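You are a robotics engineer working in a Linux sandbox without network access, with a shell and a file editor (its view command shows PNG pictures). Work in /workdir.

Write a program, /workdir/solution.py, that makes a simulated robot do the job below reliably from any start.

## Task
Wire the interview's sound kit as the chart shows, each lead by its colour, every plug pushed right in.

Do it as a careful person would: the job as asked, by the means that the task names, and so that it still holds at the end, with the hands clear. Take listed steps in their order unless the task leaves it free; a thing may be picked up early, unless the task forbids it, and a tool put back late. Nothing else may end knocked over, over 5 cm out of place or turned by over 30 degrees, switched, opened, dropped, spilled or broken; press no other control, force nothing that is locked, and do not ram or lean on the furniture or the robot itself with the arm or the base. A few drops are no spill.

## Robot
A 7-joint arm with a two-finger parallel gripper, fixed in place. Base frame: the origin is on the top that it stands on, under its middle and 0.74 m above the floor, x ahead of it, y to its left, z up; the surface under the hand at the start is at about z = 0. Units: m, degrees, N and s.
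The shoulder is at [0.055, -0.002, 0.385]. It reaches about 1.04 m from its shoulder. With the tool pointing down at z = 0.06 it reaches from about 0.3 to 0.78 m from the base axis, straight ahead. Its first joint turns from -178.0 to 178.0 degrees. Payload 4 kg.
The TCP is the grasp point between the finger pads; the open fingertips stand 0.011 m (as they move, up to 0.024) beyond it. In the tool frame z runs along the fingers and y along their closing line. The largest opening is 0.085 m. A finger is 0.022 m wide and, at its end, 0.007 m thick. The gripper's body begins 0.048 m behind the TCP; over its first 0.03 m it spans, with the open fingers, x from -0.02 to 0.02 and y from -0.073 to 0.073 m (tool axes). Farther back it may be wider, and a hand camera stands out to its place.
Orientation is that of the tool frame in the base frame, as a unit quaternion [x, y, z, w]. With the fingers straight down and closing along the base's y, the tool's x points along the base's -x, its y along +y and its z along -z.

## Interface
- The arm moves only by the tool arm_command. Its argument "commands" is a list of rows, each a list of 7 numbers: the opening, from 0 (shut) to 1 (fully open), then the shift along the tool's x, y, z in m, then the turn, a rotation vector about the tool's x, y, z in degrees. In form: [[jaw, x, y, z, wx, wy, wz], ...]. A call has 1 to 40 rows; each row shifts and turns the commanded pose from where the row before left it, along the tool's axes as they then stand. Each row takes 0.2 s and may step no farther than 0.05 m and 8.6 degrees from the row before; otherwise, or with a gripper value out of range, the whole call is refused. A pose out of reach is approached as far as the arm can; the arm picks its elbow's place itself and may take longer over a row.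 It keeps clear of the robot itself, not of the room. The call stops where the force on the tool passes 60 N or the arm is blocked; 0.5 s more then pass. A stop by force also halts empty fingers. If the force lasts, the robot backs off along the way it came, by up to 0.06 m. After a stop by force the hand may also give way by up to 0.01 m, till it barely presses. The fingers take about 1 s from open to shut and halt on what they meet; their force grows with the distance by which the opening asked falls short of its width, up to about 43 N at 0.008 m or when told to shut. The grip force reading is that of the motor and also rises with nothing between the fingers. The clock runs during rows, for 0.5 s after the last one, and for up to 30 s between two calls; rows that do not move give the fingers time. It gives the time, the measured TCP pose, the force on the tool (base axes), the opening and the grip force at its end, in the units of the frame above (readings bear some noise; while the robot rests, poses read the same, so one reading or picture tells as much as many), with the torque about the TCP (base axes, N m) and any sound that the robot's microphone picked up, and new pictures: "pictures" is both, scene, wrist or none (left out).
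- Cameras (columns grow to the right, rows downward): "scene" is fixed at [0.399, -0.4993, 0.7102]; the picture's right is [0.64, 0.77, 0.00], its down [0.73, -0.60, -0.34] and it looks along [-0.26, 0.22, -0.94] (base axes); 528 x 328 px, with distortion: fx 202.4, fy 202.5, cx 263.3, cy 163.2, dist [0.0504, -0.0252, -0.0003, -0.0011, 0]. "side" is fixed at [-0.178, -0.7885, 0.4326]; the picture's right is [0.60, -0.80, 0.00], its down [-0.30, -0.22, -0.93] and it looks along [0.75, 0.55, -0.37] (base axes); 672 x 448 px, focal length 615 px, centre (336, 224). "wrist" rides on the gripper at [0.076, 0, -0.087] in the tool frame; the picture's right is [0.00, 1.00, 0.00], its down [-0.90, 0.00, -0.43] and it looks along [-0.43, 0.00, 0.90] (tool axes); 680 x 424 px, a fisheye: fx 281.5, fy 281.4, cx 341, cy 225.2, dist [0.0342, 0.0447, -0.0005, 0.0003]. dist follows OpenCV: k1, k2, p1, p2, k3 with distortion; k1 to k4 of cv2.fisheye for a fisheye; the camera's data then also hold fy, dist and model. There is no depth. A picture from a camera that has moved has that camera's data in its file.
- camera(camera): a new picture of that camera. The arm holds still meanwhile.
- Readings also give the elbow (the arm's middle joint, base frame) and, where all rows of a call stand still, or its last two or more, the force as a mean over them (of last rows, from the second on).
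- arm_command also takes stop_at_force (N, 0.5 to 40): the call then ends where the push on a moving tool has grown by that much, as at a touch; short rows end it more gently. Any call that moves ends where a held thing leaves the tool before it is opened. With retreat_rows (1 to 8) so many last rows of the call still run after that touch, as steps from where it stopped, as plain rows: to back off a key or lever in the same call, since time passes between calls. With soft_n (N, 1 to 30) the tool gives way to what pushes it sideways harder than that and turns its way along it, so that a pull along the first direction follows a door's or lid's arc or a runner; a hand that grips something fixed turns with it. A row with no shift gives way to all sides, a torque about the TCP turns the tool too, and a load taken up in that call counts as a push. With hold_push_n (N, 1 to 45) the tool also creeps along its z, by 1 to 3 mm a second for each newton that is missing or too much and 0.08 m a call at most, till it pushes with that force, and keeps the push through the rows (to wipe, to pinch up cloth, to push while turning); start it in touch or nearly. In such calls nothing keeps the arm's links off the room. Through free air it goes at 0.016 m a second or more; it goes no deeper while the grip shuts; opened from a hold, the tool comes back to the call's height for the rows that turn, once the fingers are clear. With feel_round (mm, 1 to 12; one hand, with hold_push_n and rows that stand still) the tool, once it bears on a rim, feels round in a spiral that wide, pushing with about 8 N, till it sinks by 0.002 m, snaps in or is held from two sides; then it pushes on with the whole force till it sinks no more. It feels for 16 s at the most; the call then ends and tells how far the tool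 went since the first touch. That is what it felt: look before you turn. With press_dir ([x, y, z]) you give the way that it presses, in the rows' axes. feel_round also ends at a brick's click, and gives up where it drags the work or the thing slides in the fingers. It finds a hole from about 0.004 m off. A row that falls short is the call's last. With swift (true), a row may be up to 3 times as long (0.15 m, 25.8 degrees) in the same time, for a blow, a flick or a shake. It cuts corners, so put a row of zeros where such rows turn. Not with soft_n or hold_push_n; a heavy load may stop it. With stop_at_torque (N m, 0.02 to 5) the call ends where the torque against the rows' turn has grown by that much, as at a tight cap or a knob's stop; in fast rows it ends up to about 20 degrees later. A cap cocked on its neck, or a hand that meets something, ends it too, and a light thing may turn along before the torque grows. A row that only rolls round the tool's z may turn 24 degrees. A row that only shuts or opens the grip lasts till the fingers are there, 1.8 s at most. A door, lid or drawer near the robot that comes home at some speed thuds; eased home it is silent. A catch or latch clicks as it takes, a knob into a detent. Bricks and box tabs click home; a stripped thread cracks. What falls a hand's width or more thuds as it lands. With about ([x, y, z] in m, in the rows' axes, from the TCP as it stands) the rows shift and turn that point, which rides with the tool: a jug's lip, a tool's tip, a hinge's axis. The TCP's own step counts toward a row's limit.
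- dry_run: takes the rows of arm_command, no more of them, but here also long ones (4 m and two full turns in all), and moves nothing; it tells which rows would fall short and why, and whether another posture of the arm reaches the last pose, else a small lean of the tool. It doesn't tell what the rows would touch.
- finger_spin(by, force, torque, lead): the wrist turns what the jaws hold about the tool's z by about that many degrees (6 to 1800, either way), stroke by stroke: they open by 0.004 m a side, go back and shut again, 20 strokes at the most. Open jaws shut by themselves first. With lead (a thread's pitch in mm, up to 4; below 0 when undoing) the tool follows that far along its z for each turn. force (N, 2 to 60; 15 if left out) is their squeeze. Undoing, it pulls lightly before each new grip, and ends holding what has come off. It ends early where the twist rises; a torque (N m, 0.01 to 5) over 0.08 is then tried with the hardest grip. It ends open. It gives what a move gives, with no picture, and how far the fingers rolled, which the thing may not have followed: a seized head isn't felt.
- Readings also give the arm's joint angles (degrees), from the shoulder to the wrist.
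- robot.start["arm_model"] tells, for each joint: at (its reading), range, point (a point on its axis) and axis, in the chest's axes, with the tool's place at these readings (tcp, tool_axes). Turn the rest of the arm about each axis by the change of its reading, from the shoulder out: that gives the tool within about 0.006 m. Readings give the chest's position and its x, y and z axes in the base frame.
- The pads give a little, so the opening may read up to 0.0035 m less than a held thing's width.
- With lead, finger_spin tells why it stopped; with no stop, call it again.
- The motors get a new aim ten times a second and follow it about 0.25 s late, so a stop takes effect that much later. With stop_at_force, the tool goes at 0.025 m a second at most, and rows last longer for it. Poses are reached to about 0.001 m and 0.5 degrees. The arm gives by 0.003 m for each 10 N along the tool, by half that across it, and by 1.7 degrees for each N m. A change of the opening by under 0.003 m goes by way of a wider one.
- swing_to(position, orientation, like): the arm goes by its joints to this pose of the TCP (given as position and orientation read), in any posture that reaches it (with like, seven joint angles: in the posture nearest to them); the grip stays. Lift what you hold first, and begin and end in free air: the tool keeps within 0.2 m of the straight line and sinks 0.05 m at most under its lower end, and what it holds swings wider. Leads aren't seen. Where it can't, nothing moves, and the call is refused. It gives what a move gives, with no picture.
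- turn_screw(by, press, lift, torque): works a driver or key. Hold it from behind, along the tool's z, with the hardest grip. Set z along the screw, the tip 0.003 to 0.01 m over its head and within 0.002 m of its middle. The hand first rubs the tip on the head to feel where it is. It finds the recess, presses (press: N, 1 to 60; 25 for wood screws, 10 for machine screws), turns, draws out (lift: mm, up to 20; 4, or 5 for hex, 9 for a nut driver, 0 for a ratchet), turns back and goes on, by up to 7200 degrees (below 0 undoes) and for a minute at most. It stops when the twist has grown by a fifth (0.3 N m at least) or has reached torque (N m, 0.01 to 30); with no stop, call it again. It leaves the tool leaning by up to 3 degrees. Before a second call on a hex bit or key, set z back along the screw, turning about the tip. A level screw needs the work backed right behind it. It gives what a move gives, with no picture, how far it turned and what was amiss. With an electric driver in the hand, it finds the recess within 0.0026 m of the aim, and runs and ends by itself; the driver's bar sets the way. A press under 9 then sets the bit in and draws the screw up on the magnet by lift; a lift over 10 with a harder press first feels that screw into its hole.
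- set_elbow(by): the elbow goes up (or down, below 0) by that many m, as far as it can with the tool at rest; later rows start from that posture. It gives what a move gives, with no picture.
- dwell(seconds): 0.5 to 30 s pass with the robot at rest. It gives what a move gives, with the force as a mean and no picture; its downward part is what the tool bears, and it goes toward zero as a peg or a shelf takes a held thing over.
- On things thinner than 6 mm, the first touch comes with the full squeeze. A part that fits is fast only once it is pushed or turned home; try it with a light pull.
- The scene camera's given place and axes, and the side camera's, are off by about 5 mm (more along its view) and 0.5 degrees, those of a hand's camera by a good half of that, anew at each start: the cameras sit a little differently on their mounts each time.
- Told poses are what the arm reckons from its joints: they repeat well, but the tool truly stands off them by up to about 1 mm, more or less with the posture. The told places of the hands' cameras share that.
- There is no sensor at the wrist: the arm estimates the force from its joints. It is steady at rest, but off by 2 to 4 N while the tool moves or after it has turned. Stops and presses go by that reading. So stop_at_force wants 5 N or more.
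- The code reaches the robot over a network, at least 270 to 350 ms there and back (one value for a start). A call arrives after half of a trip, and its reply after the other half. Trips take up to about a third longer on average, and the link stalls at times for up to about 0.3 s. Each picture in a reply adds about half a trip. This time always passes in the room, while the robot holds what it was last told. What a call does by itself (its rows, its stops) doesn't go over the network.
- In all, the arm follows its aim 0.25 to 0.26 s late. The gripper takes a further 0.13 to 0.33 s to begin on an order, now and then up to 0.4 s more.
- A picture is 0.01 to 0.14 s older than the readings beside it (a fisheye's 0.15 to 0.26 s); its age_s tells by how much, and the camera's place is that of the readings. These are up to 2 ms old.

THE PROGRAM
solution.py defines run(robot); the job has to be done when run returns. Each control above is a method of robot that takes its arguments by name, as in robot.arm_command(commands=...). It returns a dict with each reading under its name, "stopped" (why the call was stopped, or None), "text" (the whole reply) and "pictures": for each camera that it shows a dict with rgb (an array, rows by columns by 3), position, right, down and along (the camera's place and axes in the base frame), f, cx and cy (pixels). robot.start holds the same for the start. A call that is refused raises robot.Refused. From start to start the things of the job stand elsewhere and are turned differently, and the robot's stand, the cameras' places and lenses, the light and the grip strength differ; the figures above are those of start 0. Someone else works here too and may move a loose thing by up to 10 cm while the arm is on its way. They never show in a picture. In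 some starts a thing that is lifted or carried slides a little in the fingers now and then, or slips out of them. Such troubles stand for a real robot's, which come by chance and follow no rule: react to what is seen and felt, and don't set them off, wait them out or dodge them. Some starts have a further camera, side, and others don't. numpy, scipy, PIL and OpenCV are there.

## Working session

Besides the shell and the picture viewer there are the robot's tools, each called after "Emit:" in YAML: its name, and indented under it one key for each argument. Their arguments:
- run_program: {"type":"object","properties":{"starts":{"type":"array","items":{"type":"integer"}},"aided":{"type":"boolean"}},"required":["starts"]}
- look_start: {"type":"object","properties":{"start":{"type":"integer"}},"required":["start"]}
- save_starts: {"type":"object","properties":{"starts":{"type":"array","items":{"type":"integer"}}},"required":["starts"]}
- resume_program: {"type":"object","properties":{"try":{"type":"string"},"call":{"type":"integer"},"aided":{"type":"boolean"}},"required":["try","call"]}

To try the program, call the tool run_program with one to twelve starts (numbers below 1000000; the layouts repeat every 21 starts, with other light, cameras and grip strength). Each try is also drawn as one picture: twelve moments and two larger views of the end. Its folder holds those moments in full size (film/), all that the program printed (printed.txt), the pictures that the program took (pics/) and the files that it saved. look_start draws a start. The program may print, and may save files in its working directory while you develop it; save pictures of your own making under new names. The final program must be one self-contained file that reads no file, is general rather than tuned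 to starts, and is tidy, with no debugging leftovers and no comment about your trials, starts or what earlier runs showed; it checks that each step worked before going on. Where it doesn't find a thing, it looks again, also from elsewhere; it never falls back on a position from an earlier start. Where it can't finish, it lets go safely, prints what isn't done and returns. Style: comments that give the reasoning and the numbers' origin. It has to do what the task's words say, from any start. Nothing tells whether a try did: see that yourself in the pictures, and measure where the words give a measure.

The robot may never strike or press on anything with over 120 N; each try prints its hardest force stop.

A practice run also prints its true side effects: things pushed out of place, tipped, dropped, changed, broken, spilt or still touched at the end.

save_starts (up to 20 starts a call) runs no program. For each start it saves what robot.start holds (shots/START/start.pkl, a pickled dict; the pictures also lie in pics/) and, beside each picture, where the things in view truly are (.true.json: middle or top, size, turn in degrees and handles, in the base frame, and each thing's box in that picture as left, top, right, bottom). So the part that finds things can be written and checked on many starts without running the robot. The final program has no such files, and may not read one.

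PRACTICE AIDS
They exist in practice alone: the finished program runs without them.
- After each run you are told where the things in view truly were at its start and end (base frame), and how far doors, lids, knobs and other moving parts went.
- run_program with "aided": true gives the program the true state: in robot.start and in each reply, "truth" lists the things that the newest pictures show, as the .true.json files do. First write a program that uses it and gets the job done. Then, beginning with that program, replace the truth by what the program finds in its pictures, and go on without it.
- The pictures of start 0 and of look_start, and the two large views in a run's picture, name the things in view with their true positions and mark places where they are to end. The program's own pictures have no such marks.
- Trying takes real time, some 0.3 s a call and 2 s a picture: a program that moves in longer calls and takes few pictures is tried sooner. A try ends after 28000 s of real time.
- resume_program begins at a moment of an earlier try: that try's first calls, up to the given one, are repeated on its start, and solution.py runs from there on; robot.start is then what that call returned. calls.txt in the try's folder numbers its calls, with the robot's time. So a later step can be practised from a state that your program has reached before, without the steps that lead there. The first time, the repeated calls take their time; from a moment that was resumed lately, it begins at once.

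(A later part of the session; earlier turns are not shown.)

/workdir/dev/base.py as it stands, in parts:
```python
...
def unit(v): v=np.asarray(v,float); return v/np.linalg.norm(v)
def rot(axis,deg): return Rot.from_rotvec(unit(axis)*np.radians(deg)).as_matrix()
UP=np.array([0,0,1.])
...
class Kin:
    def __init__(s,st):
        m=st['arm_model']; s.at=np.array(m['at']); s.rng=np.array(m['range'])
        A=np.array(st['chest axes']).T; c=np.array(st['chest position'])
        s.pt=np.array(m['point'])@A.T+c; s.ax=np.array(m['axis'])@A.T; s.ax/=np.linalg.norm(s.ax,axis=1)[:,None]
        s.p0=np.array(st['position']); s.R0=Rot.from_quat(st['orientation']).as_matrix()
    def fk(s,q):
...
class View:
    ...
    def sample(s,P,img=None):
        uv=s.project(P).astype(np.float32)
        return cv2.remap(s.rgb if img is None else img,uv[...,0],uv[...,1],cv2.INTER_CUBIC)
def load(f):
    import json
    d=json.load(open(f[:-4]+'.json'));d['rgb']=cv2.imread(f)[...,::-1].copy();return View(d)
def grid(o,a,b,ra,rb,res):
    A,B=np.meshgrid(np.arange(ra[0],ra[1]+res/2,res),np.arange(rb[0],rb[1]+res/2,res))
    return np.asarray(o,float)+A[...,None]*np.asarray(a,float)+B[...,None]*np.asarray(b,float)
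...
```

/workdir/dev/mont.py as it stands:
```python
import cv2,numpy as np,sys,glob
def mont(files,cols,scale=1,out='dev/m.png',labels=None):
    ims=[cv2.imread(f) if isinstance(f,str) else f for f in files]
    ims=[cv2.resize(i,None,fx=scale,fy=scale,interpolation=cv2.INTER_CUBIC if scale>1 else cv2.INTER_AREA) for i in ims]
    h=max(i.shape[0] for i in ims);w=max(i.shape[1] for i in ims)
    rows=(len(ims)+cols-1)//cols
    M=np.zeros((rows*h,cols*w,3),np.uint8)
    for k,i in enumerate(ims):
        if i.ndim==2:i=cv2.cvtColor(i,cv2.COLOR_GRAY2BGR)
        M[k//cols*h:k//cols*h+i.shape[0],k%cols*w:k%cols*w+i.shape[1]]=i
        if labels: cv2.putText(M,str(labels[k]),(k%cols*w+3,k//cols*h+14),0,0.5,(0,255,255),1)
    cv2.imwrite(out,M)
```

Emit:
run_program:
  starts: [0]
  aided: true

```text
start 0: the program ran to its end; ended at 107 s after 47 calls; force stops 0; side effects: none; picture: runs/004_start0/film.png
truly, at the start (base frame, m): red lead middle [0.236, -0.363, 0.003]; red plug middle [0.226, -0.244, 0.007], turned -10.0 degrees; red plug middle [0.285, -0.254, 0.007], turned -10.0 degrees; yellow lead middle [0.357, -0.326, 0.003]; yellow plug middle [0.364, -0.206, 0.007], turned -18.0 degrees; yellow plug middle [0.421, -0.225, 0.007], turned -18.0 degrees; black lead middle [0.54, -0.308, 0.002]; black plug middle [0.493, -0.208, 0.006], turned 9.0 degrees; black plug middle [0.553, -0.198, 0.006], turned 9.0 degrees; blue lead middle [0.644, -0.4, 0.002]; blue plug middle [0.6, -0.297, 0.006], turned 7.0 degrees; blue plug middle [0.66, -0.29, 0.006], turned 7.0 degrees; green lead middle [0.894, -0.302, 0.002]; green plug middle [0.818, -0.22, 0.006], turned 27.0 degrees; green plug middle [0.871, -0.192, 0.006], turned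 27.0 degrees
truly, at the end (base frame, m): red lead middle [0.301, -0.275, 0.012]; red plug middle [0.189, -0.185, 0.007], turned 29.0 degrees; red plug middle [0.363, -0.153, 0.038], turned 0.0 degrees; yellow lead middle [0.357, -0.326, 0.003]; yellow plug middle [0.364, -0.206, 0.007], turned -18.0 degrees; yellow plug middle [0.421, -0.225, 0.007], turned -18.0 degrees; black lead middle [0.532, -0.293, 0.002]; black plug middle [0.491, -0.193, 0.006], turned 3.0 degrees; black plug middle [0.551, -0.184, 0.006], turned 9.0 degrees; blue lead middle [0.543, -0.303, 0.013]; blue plug middle [0.507, -0.158, 0.038], turned -1.0 degrees; blue plug middle [0.67, -0.281, 0.006], turned -46.0 degrees; green lead middle [0.894, -0.302, 0.002]; green plug middle [0.818, -0.22, 0.006], turned 27.0 degrees; green plug middle [0.871, -0.192, 0.006], turned 27.0 degrees; wiring chart middle [0.456, 0.119, 0.133], turned -2.0 degrees
[0.6, -0.297, 0.006], 7.0, 90), ([0.66, -0.29, 0.006], 7.0, 90)]
Gt [0.0004368  0.         0.02092606]
lift t 88.2 p [0.6006, -0.3062, 0.056] F [-0.6, -0.2, 2.1] T [0.04, -0.18, -0.25] gap 0.012 42.9 q [-33.7, 72.0, 4.2, 48.6, -16.0, 70.3, -40.7] stop None
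[([0.6, -0.297, 0.036], 7.0, 90), ([0.66, -0.289, 0.006], 7.0, 90)]
pre t 90.8 p [0.5075, -0.1906, 0.0561] F [1.4, -2.1, 0.3] T [0.2, 0.11, 0.09] gap 0.012 42.5 q [-29.9, 56.2, 2.1, 90.5, -21.1, 43.0, -42.0] stop None
[([0.508, -0.181, 0.036], 0.0, 89), ([0.67, -0.28, 0.006], -46.0, 90)]
in t 94.4 p [0.5087, -0.1806, 0.0561] F [-1.4, 0.9, -1.0] T [-0.19, -0.18, -0.18] gap 0.012 42.3 q [-28.9, 55.8, 2.0, 91.7, -21.6, 41.9, -42.6] stop stopped in row 9: the force on the tool changed by as much as was asked; the commanded pose now lies on the row's line, as far along as the tool got
    ["joints allow a turn about the tool's z of: [160.0, -280.0]", "stopped in row 9: the force on the tool changed by as much as was asked; the commanded pose now lies on the row's line, as far along as the tool got"] {'truth', "joints allow a turn about the tool's z of", 'pictures', 'stopped', 'stopped in row 9', 'text'}
[([0.509, -0.172, 0.036], 0.0, 89), ([0.67, -0.28, 0.006], -46.0, 90)]
feel t 100.0 p [0.5063, -0.1667, 0.0588] F [0.2, 1.1, -2.2] T [-0.21, 0.26, 0.01] gap 0.012 42.6 q [-26.7, 54.1, 2.4, 95.4, -22.3, 38.1, -43.8] stop stopped in row 5: it sank and bears again, or is held from two sides; the commanded pose is now the measured one
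    ['mean force: [-0.47, -5.99, -0.17]', "joints allow a turn about the tool's z of: [160.0, -290.0]", 'the tool went since the first touch: [-0.0024, 0.0142, 0.0025]', 'heard: snap', 'stopped in row 5: it sank and bears again, or is held from two sides; the commanded pose is now the measured one'] {'truth', 'stopped in row 5', "joints allow a turn about the tool's z of", 'pictures', 'heard', 'mean force', 'stopped', 'text', 'the tool went since the first touch'}
[([0.507, -0.158, 0.038], -1.0, 90), ([0.67, -0.281, 0.006], -46.0, 90)]
open t 102.2 p [0.5063, -0.1666, 0.0588] F [-0.2, 2.0, -2.4] T [-0.1, 0.15, 0.0] gap 0.0284 0.1 q [-26.6, 54.1, 2.4, 95.5, -22.3, 38.1, -43.8] stop None
[([0.507, -0.158, 0.038], -1.0, 90), ([0.67, -0.281, 0.006], -46.0, 90)]
away t 104.5 p [0.5067, -0.1869, 0.1356] F [-0.8, 1.4, -1.1] T [-0.18, -0.13, -0.08] gap 0.0284 0.0 q [-27.1, 46.4, 5.0, 92.8, -20.1, 48.7, -45.5] stop None
[([0.507, -0.158, 0.038], -1.0, 90), ([0.67, -0.281, 0.006], -46.0, 90)]
```

```bash
cd /workdir; d=$(ls -d runs/* | tail -1); echo $d; sed -e 's/ q \[[^]]*\]//' $d/printed.txt | cut -c1-420; ls $d/pics/*.png | xargs -n1 basename | tr '\n' ' '
```

```text
runs/004_start0
[([0.226, -0.244, 0.007], -10.0, 90), ([0.285, -0.254, 0.007], -10.0, 90)]
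hover t 8.4 p [0.2226, -0.2615, 0.0668] F [-3.2, 0.0, -0.7] T [-0.1, -0.29, 0.08] gap 0.0284 0.0 stop None
low t 9.7 p [0.2233, -0.2612, 0.0315] F [-4.4, 2.2, -0.4] T [-0.49, -0.43, 0.06] gap 0.0284 0.2 stop None
touch t 12.6 p [0.2229, -0.2606, 0.0258] F [-1.8, -2.9, 0.0] T [0.46, -0.33, 0.07] gap 0.0284 0.0 stop stopped in row 9: the force on the tool changed by as much as was asked; the commanded pose now lies on the row's line, as far along as the tool got
[ 0.22300755 -0.26097104  0.02652923]
    ["joints allow a turn about the tool's z of: [210.0, -280.0]", "stopped in row 9: the force on the tool changed by as much as was asked; the commanded pose now lies on the row's line, as far along as the tool got"] {'truth', "joints allow a turn about the tool's z of", 'pictures', 'stopped', 'stopped in row 9', 'text'}
up t 13.8 p [0.2233, -0.2604, 0.0266] F [-1.5, -1.9, 0.3] T [0.21, -0.28, 0.08] gap 0.0284 0.1 stop None
grip t 15.8 p [0.2233, -0.2604, 0.0265] F [-1.2, -1.7, 0.2] T [0.18, -0.21, 0.18] gap 0.014 43.0 stop None
[([0.226, -0.244, 0.007], -10.0, 90), ([0.285, -0.254, 0.007], -10.0, 90)]
Gt [0.00056132 0.         0.0200317 ]
lift t 17.0 p [0.2233, -0.2609, 0.057] F [0.2, -0.8, -0.6] T [0.1, 0.13, 0.03] gap 0.014 43.2 stop None
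[([0.227, -0.244, 0.038], -10.0, 90), ([0.287, -0.254, 0.007], -10.0, 90)]
pre t 18.9 p [0.1836, -0.2061, 0.0557] F [-1.0, -2.7, -1.9] T [0.32, -0.13, 0.09] gap 0.014 42.5 stop None
[([0.184, -0.189, 0.036], 0.0, 90), ([0.291, -0.251, 0.007], -24.0, 90)]
in t 22.3 p [0.1829, -0.1971, 0.0554] F [-0.4, -1.6, 1.1] T [0.12, -0.09, 0.07] gap 0.014 42.2 stop stopped in row 8: the force on the tool changed by as much as was asked; the commanded pose now lies on the row's line, as far along as the tool got
    ["joints allow a turn about the tool's z of: [230.0, -280.0]", "stopped in row 8: the force on the tool changed by as much as was asked; the commanded pose now lies on the row's line, as far along as the tool got"] {'truth', "joints allow a turn about the tool's z of", 'pictures', 'stopped', 'text', 'stopped in row 8'}
[([0.183, -0.18, 0.036], 0.0, 90), ([0.292, -0.25, 0.007], -26.0, 90)]
feel t 39.9 p [0.1804, -0.1908, 0.0539] F [0.5, -6.9, 1.3] T [-0.05, -0.3, -0.04] gap 0.014 42.9 stop None
    ['mean force: [-0.55, -7.45, 1.32]', "joints allow a turn about the tool's z of: [230.0, -280.0]", 'the tool went since the first touch: [-0.0027, 0.0059, -0.0014]'] {'truth', "joints allow a turn about the tool's z of", 'pictures', 'mean force', 'stopped', 'text', 'the tool went since the first touch'}
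[([0.181, -0.175, 0.032], -3.0, 58), ([0.298, -0.251, 0.007], -39.0, 90)]
open t 42.7 p [0.1803, -0.1908, 0.054] F [0.1, -0.4, 0.2] T [0.23, -0.02, 0.02] gap 0.0284 0.0 stop None
[([0.19, -0.183, 0.007], -14.0, 90), ([0.296, -0.249, 0.007], -44.0, 90)]
away t 44.3 p [0.1791, -0.2071, 0.131] F [0.6, -1.5, 1.2] T [0.23, 0.04, -0.29] gap 0.0284 0.1 stop None
[([0.19, -0.183, 0.007], -14.0, 90), ([0.296, -0.249, 0.007], -44.0, 90)]
[([0.19, -0.183, 0.007], -14.0, 90), ([0.296, -0.249, 0.007], -44.0, 90)]
hover t 50.1 p [0.2835, -0.2615, 0.0664] F [1.5, -0.6, 1.6] T [0.06, 0.07, -0.03] gap 0.0284 0.0 stop None
low t 51.4 p [0.2838, -0.2626, 0.0325] F [1.6, 0.6, 2.5] T [-0.16, 0.23, -0.17] gap 0.0284 0.1 stop None
touch t 54.2 p [0.2841, -0.2614, 0.0258] F [-0.4, 0.1, 2.4] T [0.14, 0.13, -0.03] gap 0.0284 0.0 stop stopped in row 10: the force on the tool changed by as much as was asked; the commanded pose now lies on the row's line, as far along as the tool got
[ 0.28402906 -0.26139627  0.02652923]
    ["joints allow a turn about the tool's z of: [180.0, -320.0]", "stopped in row 10: the force on the tool changed by as much as was asked; the commanded pose now lies on the row's line, as far along as the tool got"] {'truth', "joints allow a turn about the tool's z of", 'pictures', 'stopped in row 10', 'stopped', 'text'}
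up t 55.4 p [0.2843, -0.2613, 0.0267] F [1.0, 0.6, -0.3] T [0.07, 0.27, -0.13] gap 0.0284 0.1 stop None
grip t 57.1 p [0.2841, -0.2612, 0.0265] F [1.9, -0.4, -0.8] T [0.2, 0.32, -0.04] gap 0.014 42.6 stop None
[([0.19, -0.183, 0.007], -14.0, 90), ([0.296, -0.249, 0.007], -43.0, 90)]
Gt [9.86541944e-05 0.00000000e+00 2.01408521e-02]
lift t 58.4 p [0.2848, -0.2608, 0.0568] F [0.5, -1.0, 0.6] T [0.16, 0.19, 0.23] gap 0.014 43.1 stop None
[([0.19, -0.183, 0.007], -14.0, 90), ([0.297, -0.249, 0.038], -44.0, 91)]
pre t 60.6 p [0.3634, -0.2078, 0.055] F [-2.4, 0.1, 0.0] T [0.23, -0.12, -0.13] gap 0.014 43.0 stop None
[([0.189, -0.184, 0.007], 24.0, 90), ([0.364, -0.191, 0.035], 0.0, 90)]
in t 64.3 p [0.364, -0.1957, 0.0564] F [-0.7, 1.2, 1.5] T [-0.28, 0.06, -0.03] gap 0.014 42.5 stop stopped in row 10: the force on the tool changed by as much as was asked; the commanded pose now lies on the row's line, as far along as the tool got
    ["joints allow a turn about the tool's z of: [190.0, -290.0]", "stopped in row 10: the force on the tool changed by as much as was asked; the commanded pose now lies on the row's line, as far along as the tool got"] {'truth', "joints allow a turn about the tool's z of", 'pictures', 'stopped in row 10', 'stopped', 'text'}
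[([0.189, -0.184, 0.007], 25.0, 90), ([0.364, -0.179, 0.037], 0.0, 90)]
feel t 69.0 p [0.3628, -0.1689, 0.0588] F [1.4, -2.7, -0.3] T [0.27, 0.4, -0.03] gap 0.014 42.7 stop stopped in row 5: it sank and bears again, or is held from two sides; the commanded pose is now the measured one
    ['mean force: [-0.96, -7.19, 2.25]', "joints allow a turn about the tool's z of: [190.0, -290.0]", 'the tool went since the first touch: [-0.0013, 0.0264, 0.0025]', 'stopped in row 5: it sank and bears again, or is held from two sides; the commanded pose is now the measured one'] {'truth', 'stopped in row 5', "joints allow a turn about the tool's z of", 'pictures', 'mean force', 'stopped', 'text', 'the tool went 
[([0.189, -0.185, 0.007], 29.0, 90), ([0.363, -0.153, 0.039], 0.0, 89)]
open t 71.4 p [0.3628, -0.1688, 0.0588] F [-1.4, 0.3, 1.0] T [-0.23, -0.28, -0.26] gap 0.0276 0.0 stop None
[([0.189, -0.185, 0.007], 29.0, 90), ([0.363, -0.153, 0.038], 0.0, 89)]
away t 72.9 p [0.3632, -0.1897, 0.1372] F [-0.3, 0.2, 0.9] T [-0.15, -0.1, -0.04] gap 0.0276 0.1 stop None
[([0.189, -0.185, 0.007], 29.0, 90), ([0.363, -0.153, 0.038], 0.0, 89)]
[([0.6, -0.297, 0.006], 7.0, 90), ([0.66, -0.29, 0.006], 7.0, 90)]
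hover t 77.7 p [0.6022, -0.3075, 0.0665] F [0.0, -0.1, 0.2] T [-0.07, -0.13, -0.1] gap 0.0276 0.2 stop None
low t 79.7 p [0.6013, -0.3072, 0.0335] F [-0.5, 1.5, 0.1] T [-0.22, 0.11, -0.13] gap 0.0276 0.1 stop None
touch t 82.9 p [0.601, -0.3067, 0.0257] F [-0.6, -1.3, 1.1] T [0.09, -0.02, 0.0] gap 0.0276 0.1 stop stopped in row 11: the force on the tool changed by as much as was asked; the commanded pose now lies on the row's line, as far along as the tool got
[ 0.60115786 -0.30642997  0.02652923]
    ["joints allow a turn about the tool's z of: [150.0, -240.0]", "stopped in row 11: the force on the tool changed by as much as was asked; the commanded pose now lies on the row's line, as far along as the tool got"] {'truth', "joints allow a turn about the tool's z of", 'pictures', 'stopped in row 11', 'stopped', 'text'}
up t 84.9 p [0.6007, -0.3061, 0.0265] F [0.3, -0.4, 0.5] T [-0.11, -0.03, 0.02] gap 0.0276 0.0 stop None
grip t 86.8 p [0.6006, -0.3061, 0.0263] F [1.7, -0.4, 1.0] T [-0.01, 0.11, 0.16] gap 0.012 42.4 stop None
[([0.6, -0.297, 0.006], 7.0, 90), ([0.66, -0.29, 0.006], 7.0, 90)]
Gt [0.0004368  0.         0.02092606]
lift t 88.2 p [0.6006, -0.3062, 0.056] F [-0.6, -0.2, 2.1] T [0.04, -0.18, -0.25] gap 0.012 42.9 stop None
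[([0.6, -0.297, 0.036], 7.0, 90), ([0.66, -0.289, 0.006], 7.0, 90)]
pre t 90.8 p [0.5075, -0.1906, 0.0561] F [1.4, -2.1, 0.3] T [0.2, 0.11, 0.09] gap 0.012 42.5 stop None
[([0.508, -0.181, 0.036], 0.0, 89), ([0.67, -0.28, 0.006], -46.0, 90)]
in t 94.4 p [0.5087, -0.1806, 0.0561] F [-1.4, 0.9, -1.0] T [-0.19, -0.18, -0.18] gap 0.012 42.3 stop stopped in row 9: the force on the tool changed by as much as was asked; the commanded pose now lies on the row's line, as far along as the tool got
    ["joints allow a turn about the tool's z of: [160.0, -280.0]", "stopped in row 9: the force on the tool changed by as much as was asked; the commanded pose now lies on the row's line, as far along as the tool got"] {'truth', "joints allow a turn about the tool's z of", 'pictures', 'stopped', 'stopped in row 9', 'text'}
[([0.509, -0.172, 0.036], 0.0, 89), ([0.67, -0.28, 0.006], -46.0, 90)]
feel t 100.0 p [0.5063, -0.1667, 0.0588] F [0.2, 1.1, -2.2] T [-0.21, 0.26, 0.01] gap 0.012 42.6 stop stopped in row 5: it sank and bears again, or is held from two sides; the commanded pose is now the measured one
    ['mean force: [-0.47, -5.99, -0.17]', "joints allow a turn about the tool's z of: [160.0, -290.0]", 'the tool went since the first touch: [-0.0024, 0.0142, 0.0025]', 'heard: snap', 'stopped in row 5: it sank and bears again, or is held from two sides; the commanded pose is now the measured one'] {'truth', 'stopped in row 5', "joints allow a turn about the tool's z of", 'pictures', 'heard', 'mean force', 'stopped'
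[([0.507, -0.158, 0.038], -1.0, 90), ([0.67, -0.281, 0.006], -46.0, 90)]
open t 102.2 p [0.5063, -0.1666, 0.0588] F [-0.2, 2.0, -2.4] T [-0.1, 0.15, 0.0] gap 0.0284 0.1 stop None
[([0.507, -0.158, 0.038], -1.0, 90), ([0.67, -0.281, 0.006], -46.0, 90)]
away t 104.5 p [0.5067, -0.1869, 0.1356] F [-0.8, 1.4, -1.1] T [-0.18, -0.13, -0.08] gap 0.0284 0.0 stop None
[([0.507, -0.158, 0.038], -1.0, 90), ([0.67, -0.281, 0.006], -46.0, 90)]
000_scene.png 000_side.png 000_wrist.png 003_wrist.png 004_wrist.png 006_wrist.png 009_wrist.png 010_wrist.png 011_wrist.png 013_side.png 014_wrist.png 015_wrist.png 017_side.png 018_wrist.png 019_wrist.png 020_side.png 021_wrist.png 023_wrist.png 025_wrist.png 028_wrist.png 029_wrist.png 030_wrist.png 032_side.png 033_wrist.png 034_wrist.png 036_side.png 037_wrist.png 038_wrist.png 039_side.png 040_wrist.png 042_wrist.png 044_wrist.png 047_wrist.png 048_wrist.png 050_wrist.png 051_side.png 052_wrist.png 054_wrist.png 056_side.png 057_wrist.png 058_wrist.png 059_side.png 060_wrist.png 
```

```bash
cd /workdir; python3 -c "
import sys;sys.path.insert(0,'dev')
from mont import *
d='runs/004_start0/pics/'
N=[4,10,11,14,30,34,37,38,42,48,50,57]
ims=[cv2.imread(d+f'{n:03d}_wrist.png')[124:424,190:490] for n in N]
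mont(ims,4,1.6,'dev/m1.png',N)"
```

```text
(no output)
```

View /workdir/dev/m1.png

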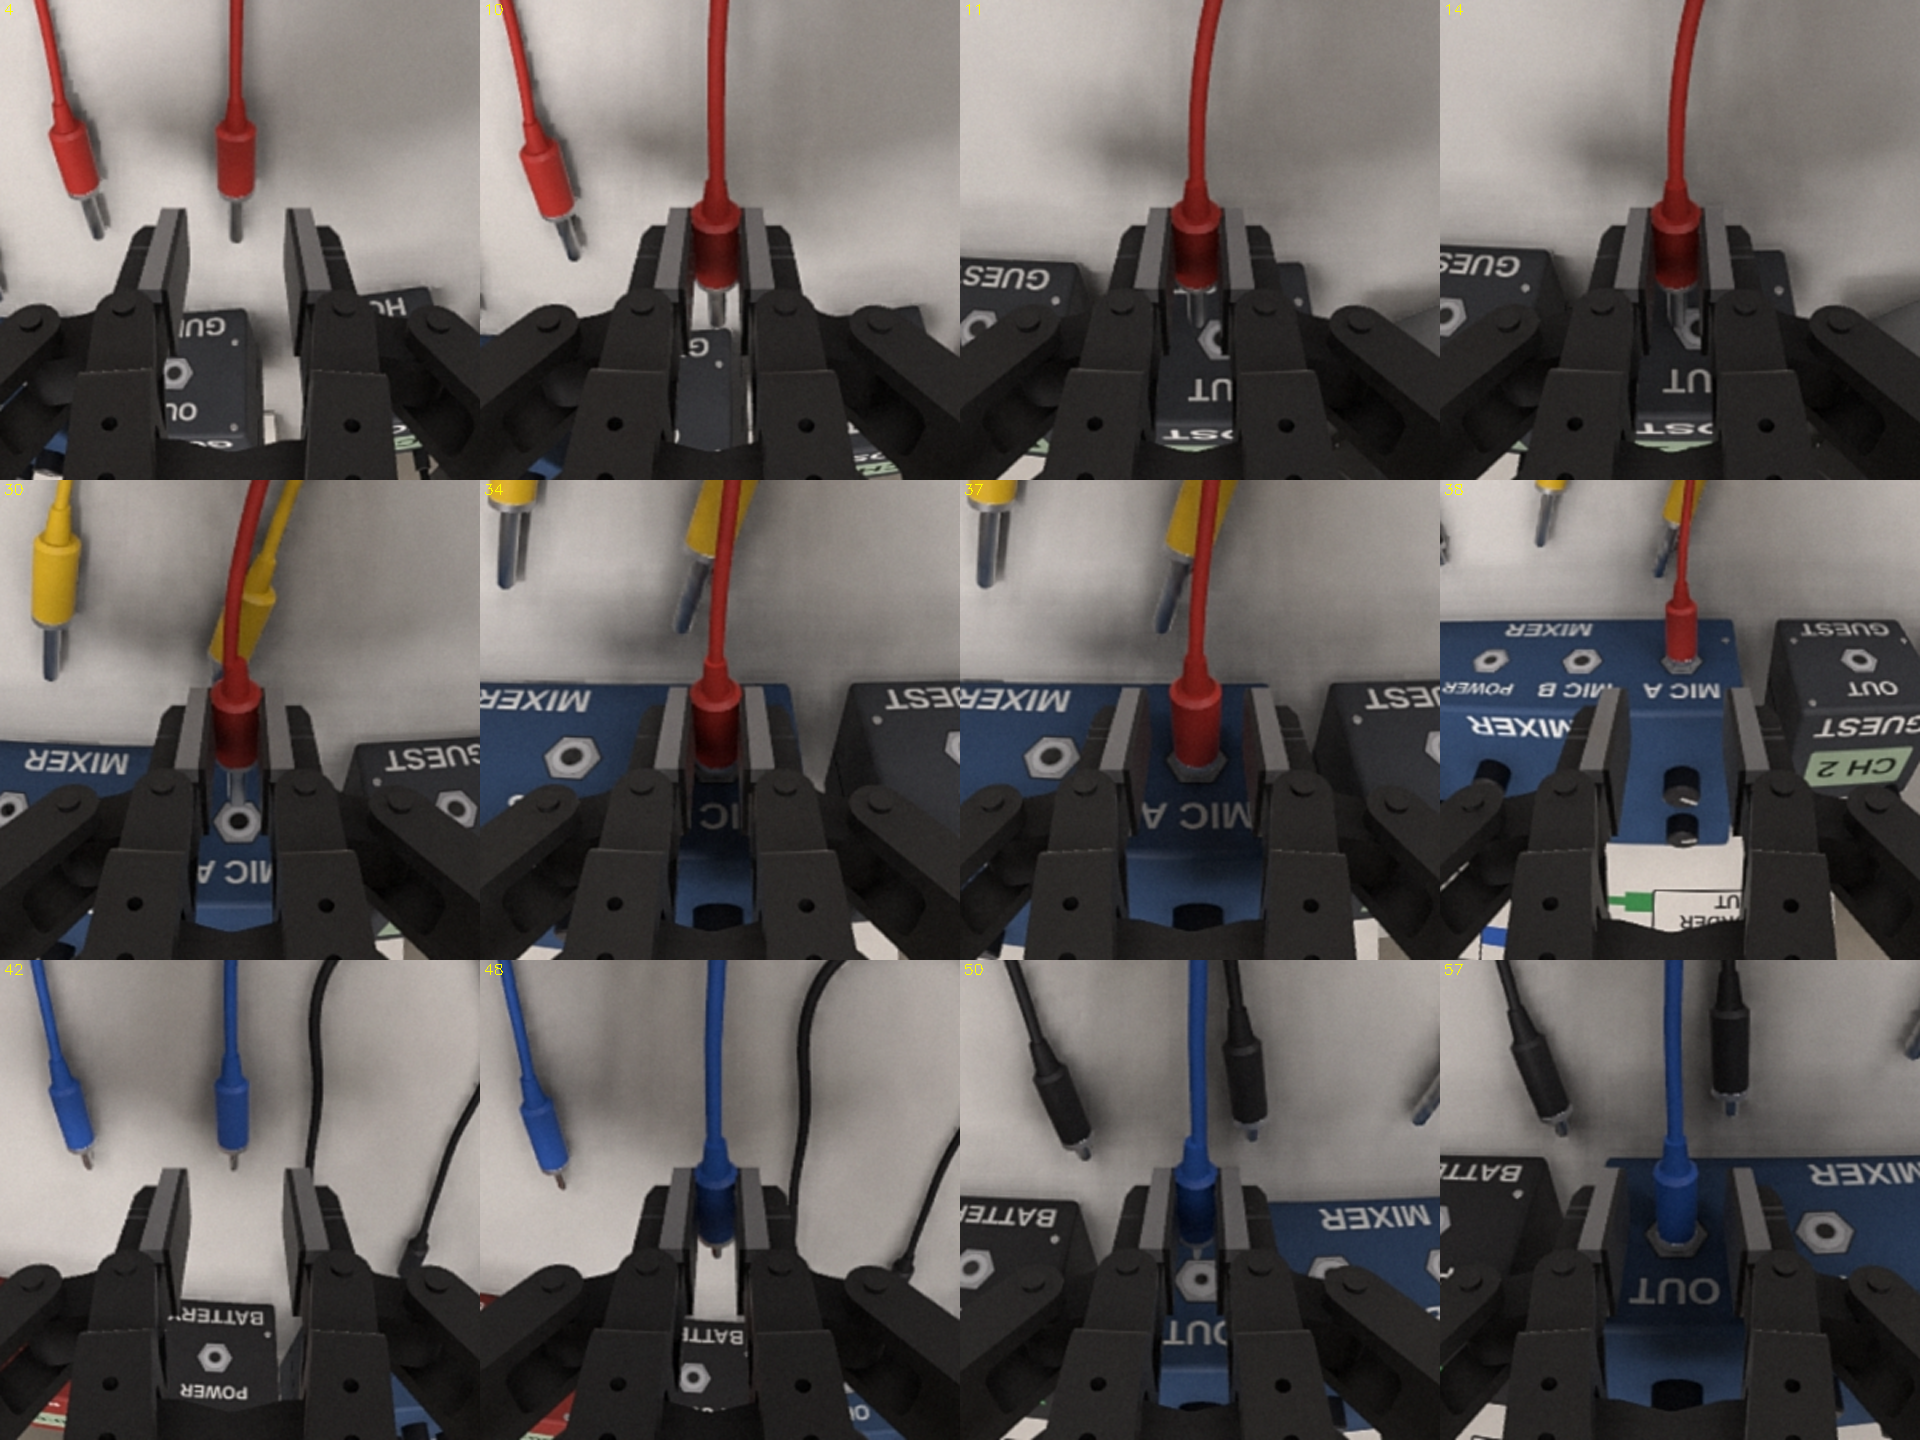

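```bash
cd /workdir; python3 -c "
import sys;sys.path.insert(0,'dev')
from mont import *
d='runs/004_start0/pics/'
N=['013_side','036_side','056_side','060_wrist']
mont([d+n+'.png' for n in N],2,1.2,'dev/m2.png',N)"
```

```text
(no output)
```

View /workdir/dev/m2.png

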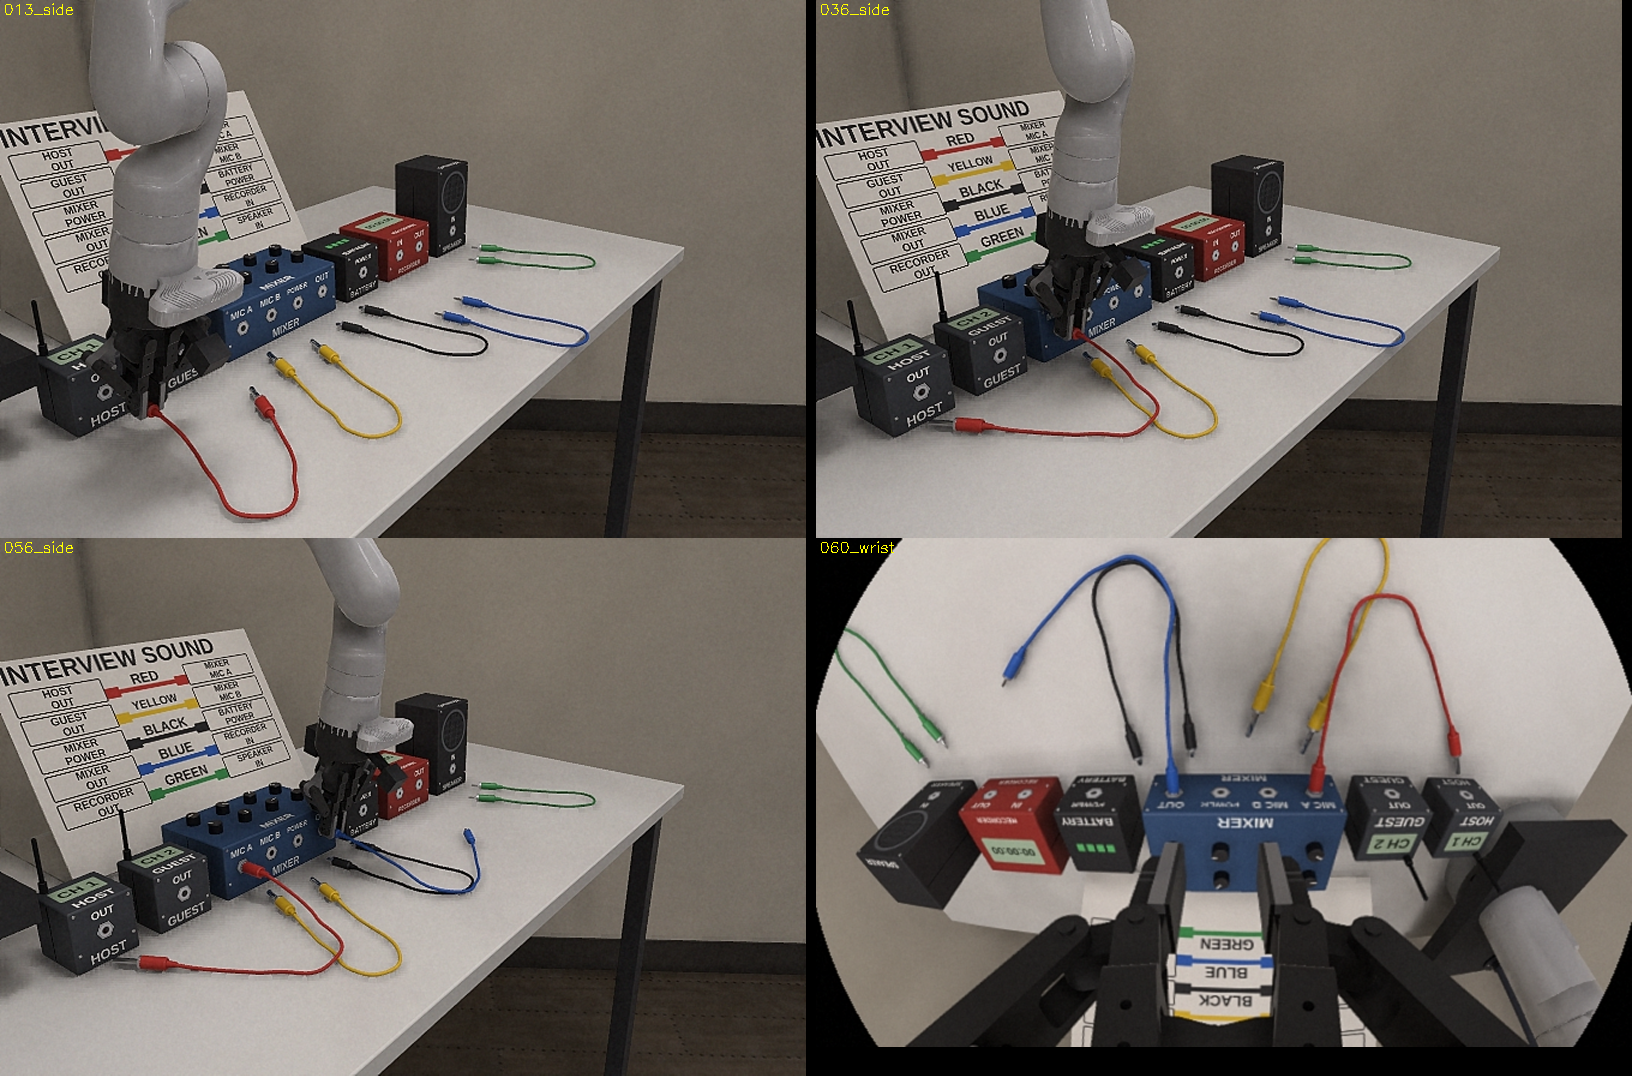

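```bash
cd /workdir; cat > dev/coarse.py <<'E'
from base import *
def kit_colours(rgb):
    f=cv2.GaussianBlur(rgb.astype(np.float32),(0,0),0.8)
    lum=f.mean(2);white=f[lum>np.percentile(lum,70)];white=np.median(white,0)
    f=f/white+0.03
    r,g,b=f[...,0],f[...,1],f[...,2]
    return np.clip((b/r-1.3)/0.4,0,1)*(b>g),np.clip((r/np.maximum(g,b)-1.6)/0.5,0,1)
def coarse(views):
    res=0.008;ra=(-0.5,1.1);rb=(-1.0,1.0)
    maps=[0,0]
    for v in views:
        cs=kit_colours(v.rgb)
        for z in (0.02,0.06):
            P=grid([0,0,z],[1,0,0],[0,1,0],ra,rb,res)
            for i in (0,1): maps[i]=maps[i]+v.sample(P,cs[i].astype(np.float32))*((P-v.c)@v.M[2]>0.05)
    maps=[m.astype(np.float32)/(2*len(views)) for m in maps]
    k=grid([0,0,0],[1,0,0],[0,1,0],(-0.36,0.36),(-0.36,0.36),res)
    best=(0,)
    for yaw in range(0,360,2):
        q=k@rot(UP,yaw);s=[]
        for m,(u0,u1,dep) in zip(maps,((-.098,.098,.11),(.224,.33,.08))):
            ker=((q[...,0]>u0)&(q[...,0]<u1)&(q[...,1]>0)&(q[...,1]<dep)).astype(np.float32)
            s.append(cv2.filter2D(m,-1,ker/ker.sum(),borderType=cv2.BORDER_CONSTANT))
        sc=np.sqrt(np.maximum(s[0]*s[1],0));i=np.unravel_index(sc.argmax(),sc.shape)
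        if sc[i]>best[0]:best=(sc[i],ra[0]+i[1]*res,rb[0]+i[0]*res,yaw)
    return best
if __name__=='__main__':
    import pickle,time
    from mont import *
    ims=[];S=[s for s in list(range(21))+[30,21,42] if s!=9]
    for s in S:
        st=pickle.load(open(f'shots/{s}/start.pkl','rb'));V={c:View(p) for c,p in st['pictures'].items()}
        t=time.time();b=coarse([V['scene'],V['wrist']]);print(s,np.round(b,3),np.round(coarse([V['side']]),3),round(time.time()-t,2))
        R=rot(UP,b[3]);ims.append(V['side'].sample(grid([b[1],b[2],0.07],R[:,0],-R[:,1],(-.35,.5),(-.15,.08),0.0015))[...,::-1])
    mont(ims,3,1,'dev/m1.png',S)
E
python3 dev/coarse.py
```

```text
0 [ 5.22e-01  4.36e-01 -1.36e-01  3.56e+02] [ 7.33e-01  4.12e-01 -1.60e-01  3.56e+02] 11.41
1 [ 0.628  0.412  0.224 42.   ] [ 0.743  0.412  0.2   42.   ] 12.11
2 [ 0.668  0.42   0.216 44.   ] [ 0.696  0.404  0.224 40.   ] 11.04
3 [ 6.25e-01  4.36e-01 -1.44e-01  3.58e+02] [ 0.687  0.444 -0.152  0.   ] 11.07
4 [ 0.545  0.444  0.184 46.   ] [ 0.743  0.436  0.16  40.   ] 10.69
5 [ 0.683  0.412  0.232 42.   ] [ 0.696  0.412  0.208 42.   ] 11.37
6 [ 0.659  0.404  0.224 42.   ] [ 0.734  0.412  0.208 42.   ] 11.72
7 [ 0.64   0.436  0.176 46.   ] [ 0.713  0.436  0.16  40.   ] 11.63
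8 [ 0.619  0.412  0.216 46.   ] [ 0.733  0.412  0.192 42.   ] 12.06
10 [ 0.632  0.452  0.176 46.   ] [ 0.706  0.444  0.2   42.   ] 10.28
11 [ 0.667  0.452  0.192 42.   ] [ 0.729  0.436  0.16  40.   ] 10.02
12 [ 0.629  0.412  0.208 46.   ] [ 0.752  0.412  0.224 42.   ] 10.3
13 [ 0.657  0.412  0.224 42.   ] [ 0.703  0.404  0.192 46.   ] 10.18
14 [ 0.592  0.404  0.216 46.   ] [ 0.73   0.404  0.216 42.   ] 10.37
15 [ 0.621  0.42   0.232 42.   ] [ 0.732  0.404  0.216 40.   ] 10.36
16 [ 0.583  0.412  0.224 46.   ] [ 0.716  0.404  0.216 40.   ] 10.04
17 [ 0.608  0.452  0.176 44.   ] [ 0.705  0.428  0.16  42.   ] 10.52
18 [ 0.61   0.444  0.184 46.   ] [ 0.763  0.436  0.168 42.   ] 10.17
19 [ 0.613  0.436 -0.144  2.   ] [ 7.29e-01  4.12e-01 -1.44e-01  3.58e+02] 9.74
20 [ 0.59   0.436 -0.128  0.   ] [ 6.58e-01  4.20e-01 -1.36e-01  3.56e+02] 10.48
30 [ 0.576  0.484  0.152 44.   ] [ 0.703  0.468  0.136 40.   ] 10.37
21 [ 4.68e-01  4.20e-01 -1.28e-01  3.56e+02] [ 6.98e-01  4.20e-01 -1.36e-01  3.58e+02] 9.66
42 [ 5.19e-01  4.28e-01 -1.44e-01  3.56e+02] [ 6.68e-01  4.36e-01 -1.52e-01  3.56e+02] 9.61
```

View /workdir/dev/m1.png

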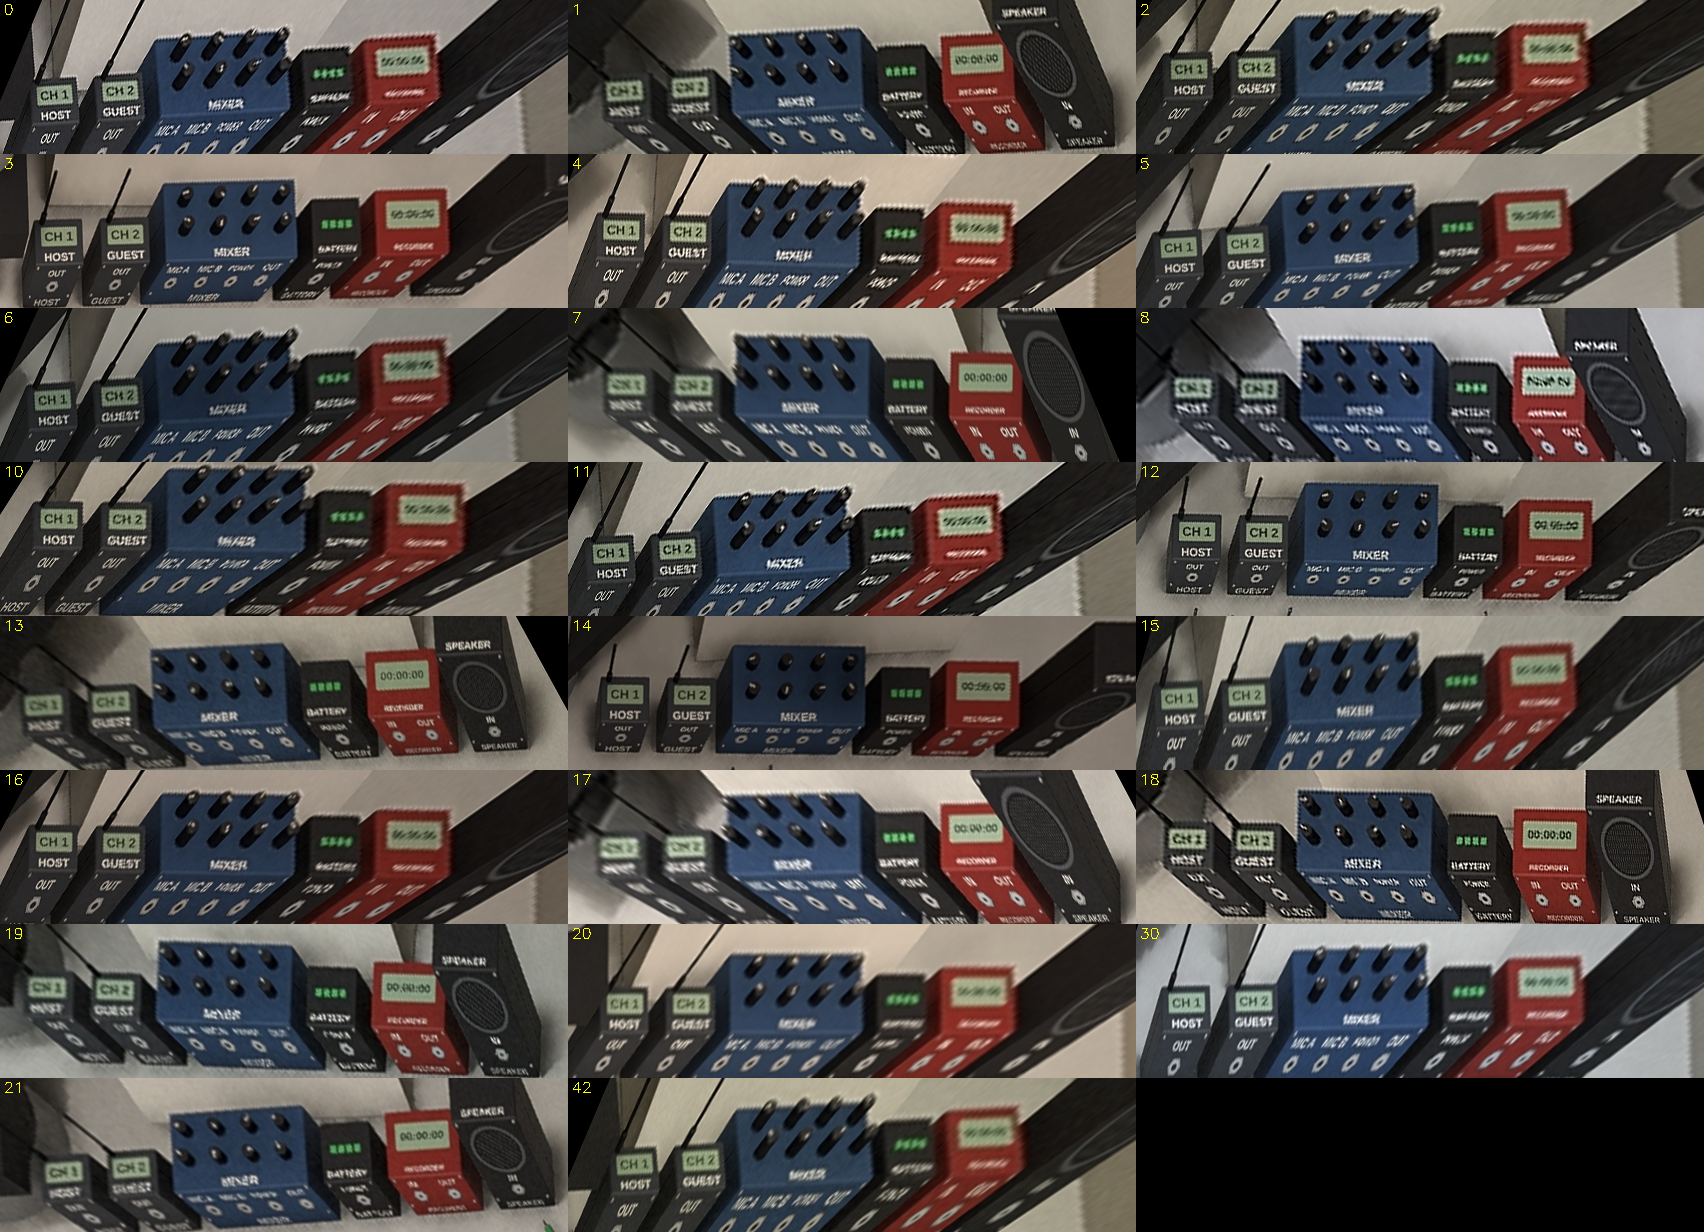

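```bash
cd /workdir; cat > dev/t.py <<'E'
import sys;sys.path.insert(0,'dev')
from mont import *;from base import *
import pickle
ims=[]
def ticks(im,ra,rb,res):
    im=(255*(im/255.)**0.6).astype(np.uint8).copy()
    for a in np.arange(np.ceil(ra[0]/.02)*.02,ra[1],.02):
        x=int((a-ra[0])/res);cv2.line(im,(x,0),(x,im.shape[0]),(0,160,0),1);cv2.putText(im,str(round(a*1000)),(x+1,24),0,.35,(0,0,255))
    for b in np.arange(np.ceil(rb[0]/.02)*.02,rb[1],.02):
        y=int((b-rb[0])/res);cv2.line(im,(0,y),(im.shape[1],y),(0,160,0),1);cv2.putText(im,str(round(b*1000)),(0,y-1),0,.35,(0,0,255))
    return im
for s,c,ax in ((11,'side',0),(4,'side',0),(13,'side',1),(5,'scene',0)):
    st=pickle.load(open(f'shots/{s}/start.pkl','rb'));v=View(st['pictures'][c]);R=Rot.from_quat(st['orientation']).as_matrix()
    print(s,unit(v.c-st['position'])@R)
    ra=(-.11,.11);rb=(-.22,.03)
    ims.append(ticks(v.sample(grid(st['position'],R[:,ax],R[:,2],ra,rb,.0005))[...,::-1],ra,rb,.0005))
mont(ims,4,1,'dev/m1.png')
v=load('runs/004_start0/pics/060_wrist.png');ra=(-.32,.48);rb=(-.16,.03)
a=ticks(v.sample(grid([.436,-.145,.07],[1,0,0],[0,-1,0],ra,rb,.0005))[...,::-1],ra,rb,.0005)
v=load('runs/003_start0/pics/005_wrist.png');rb=(-.17,.01)
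b=ticks(v.sample(grid([.436,-.144,0],[1,0,0],[0,0,-1],ra,rb,.0005))[...,::-1],ra,rb,.0005)
cv2.imwrite('dev/m1.png',np.vstack([cv2.imread('dev/m1.png')[:,:a.shape[1]],a,b]))
E
python3 dev/t.py
```

```text
11 [ 0.20535671 -0.95857528 -0.19738809]
4 [-0.11515765 -0.98913975 -0.0913305 ]
13 [-0.86792552  0.27629584 -0.41275405]
5 [ 0.53787657 -0.75840569 -0.36811629]
```

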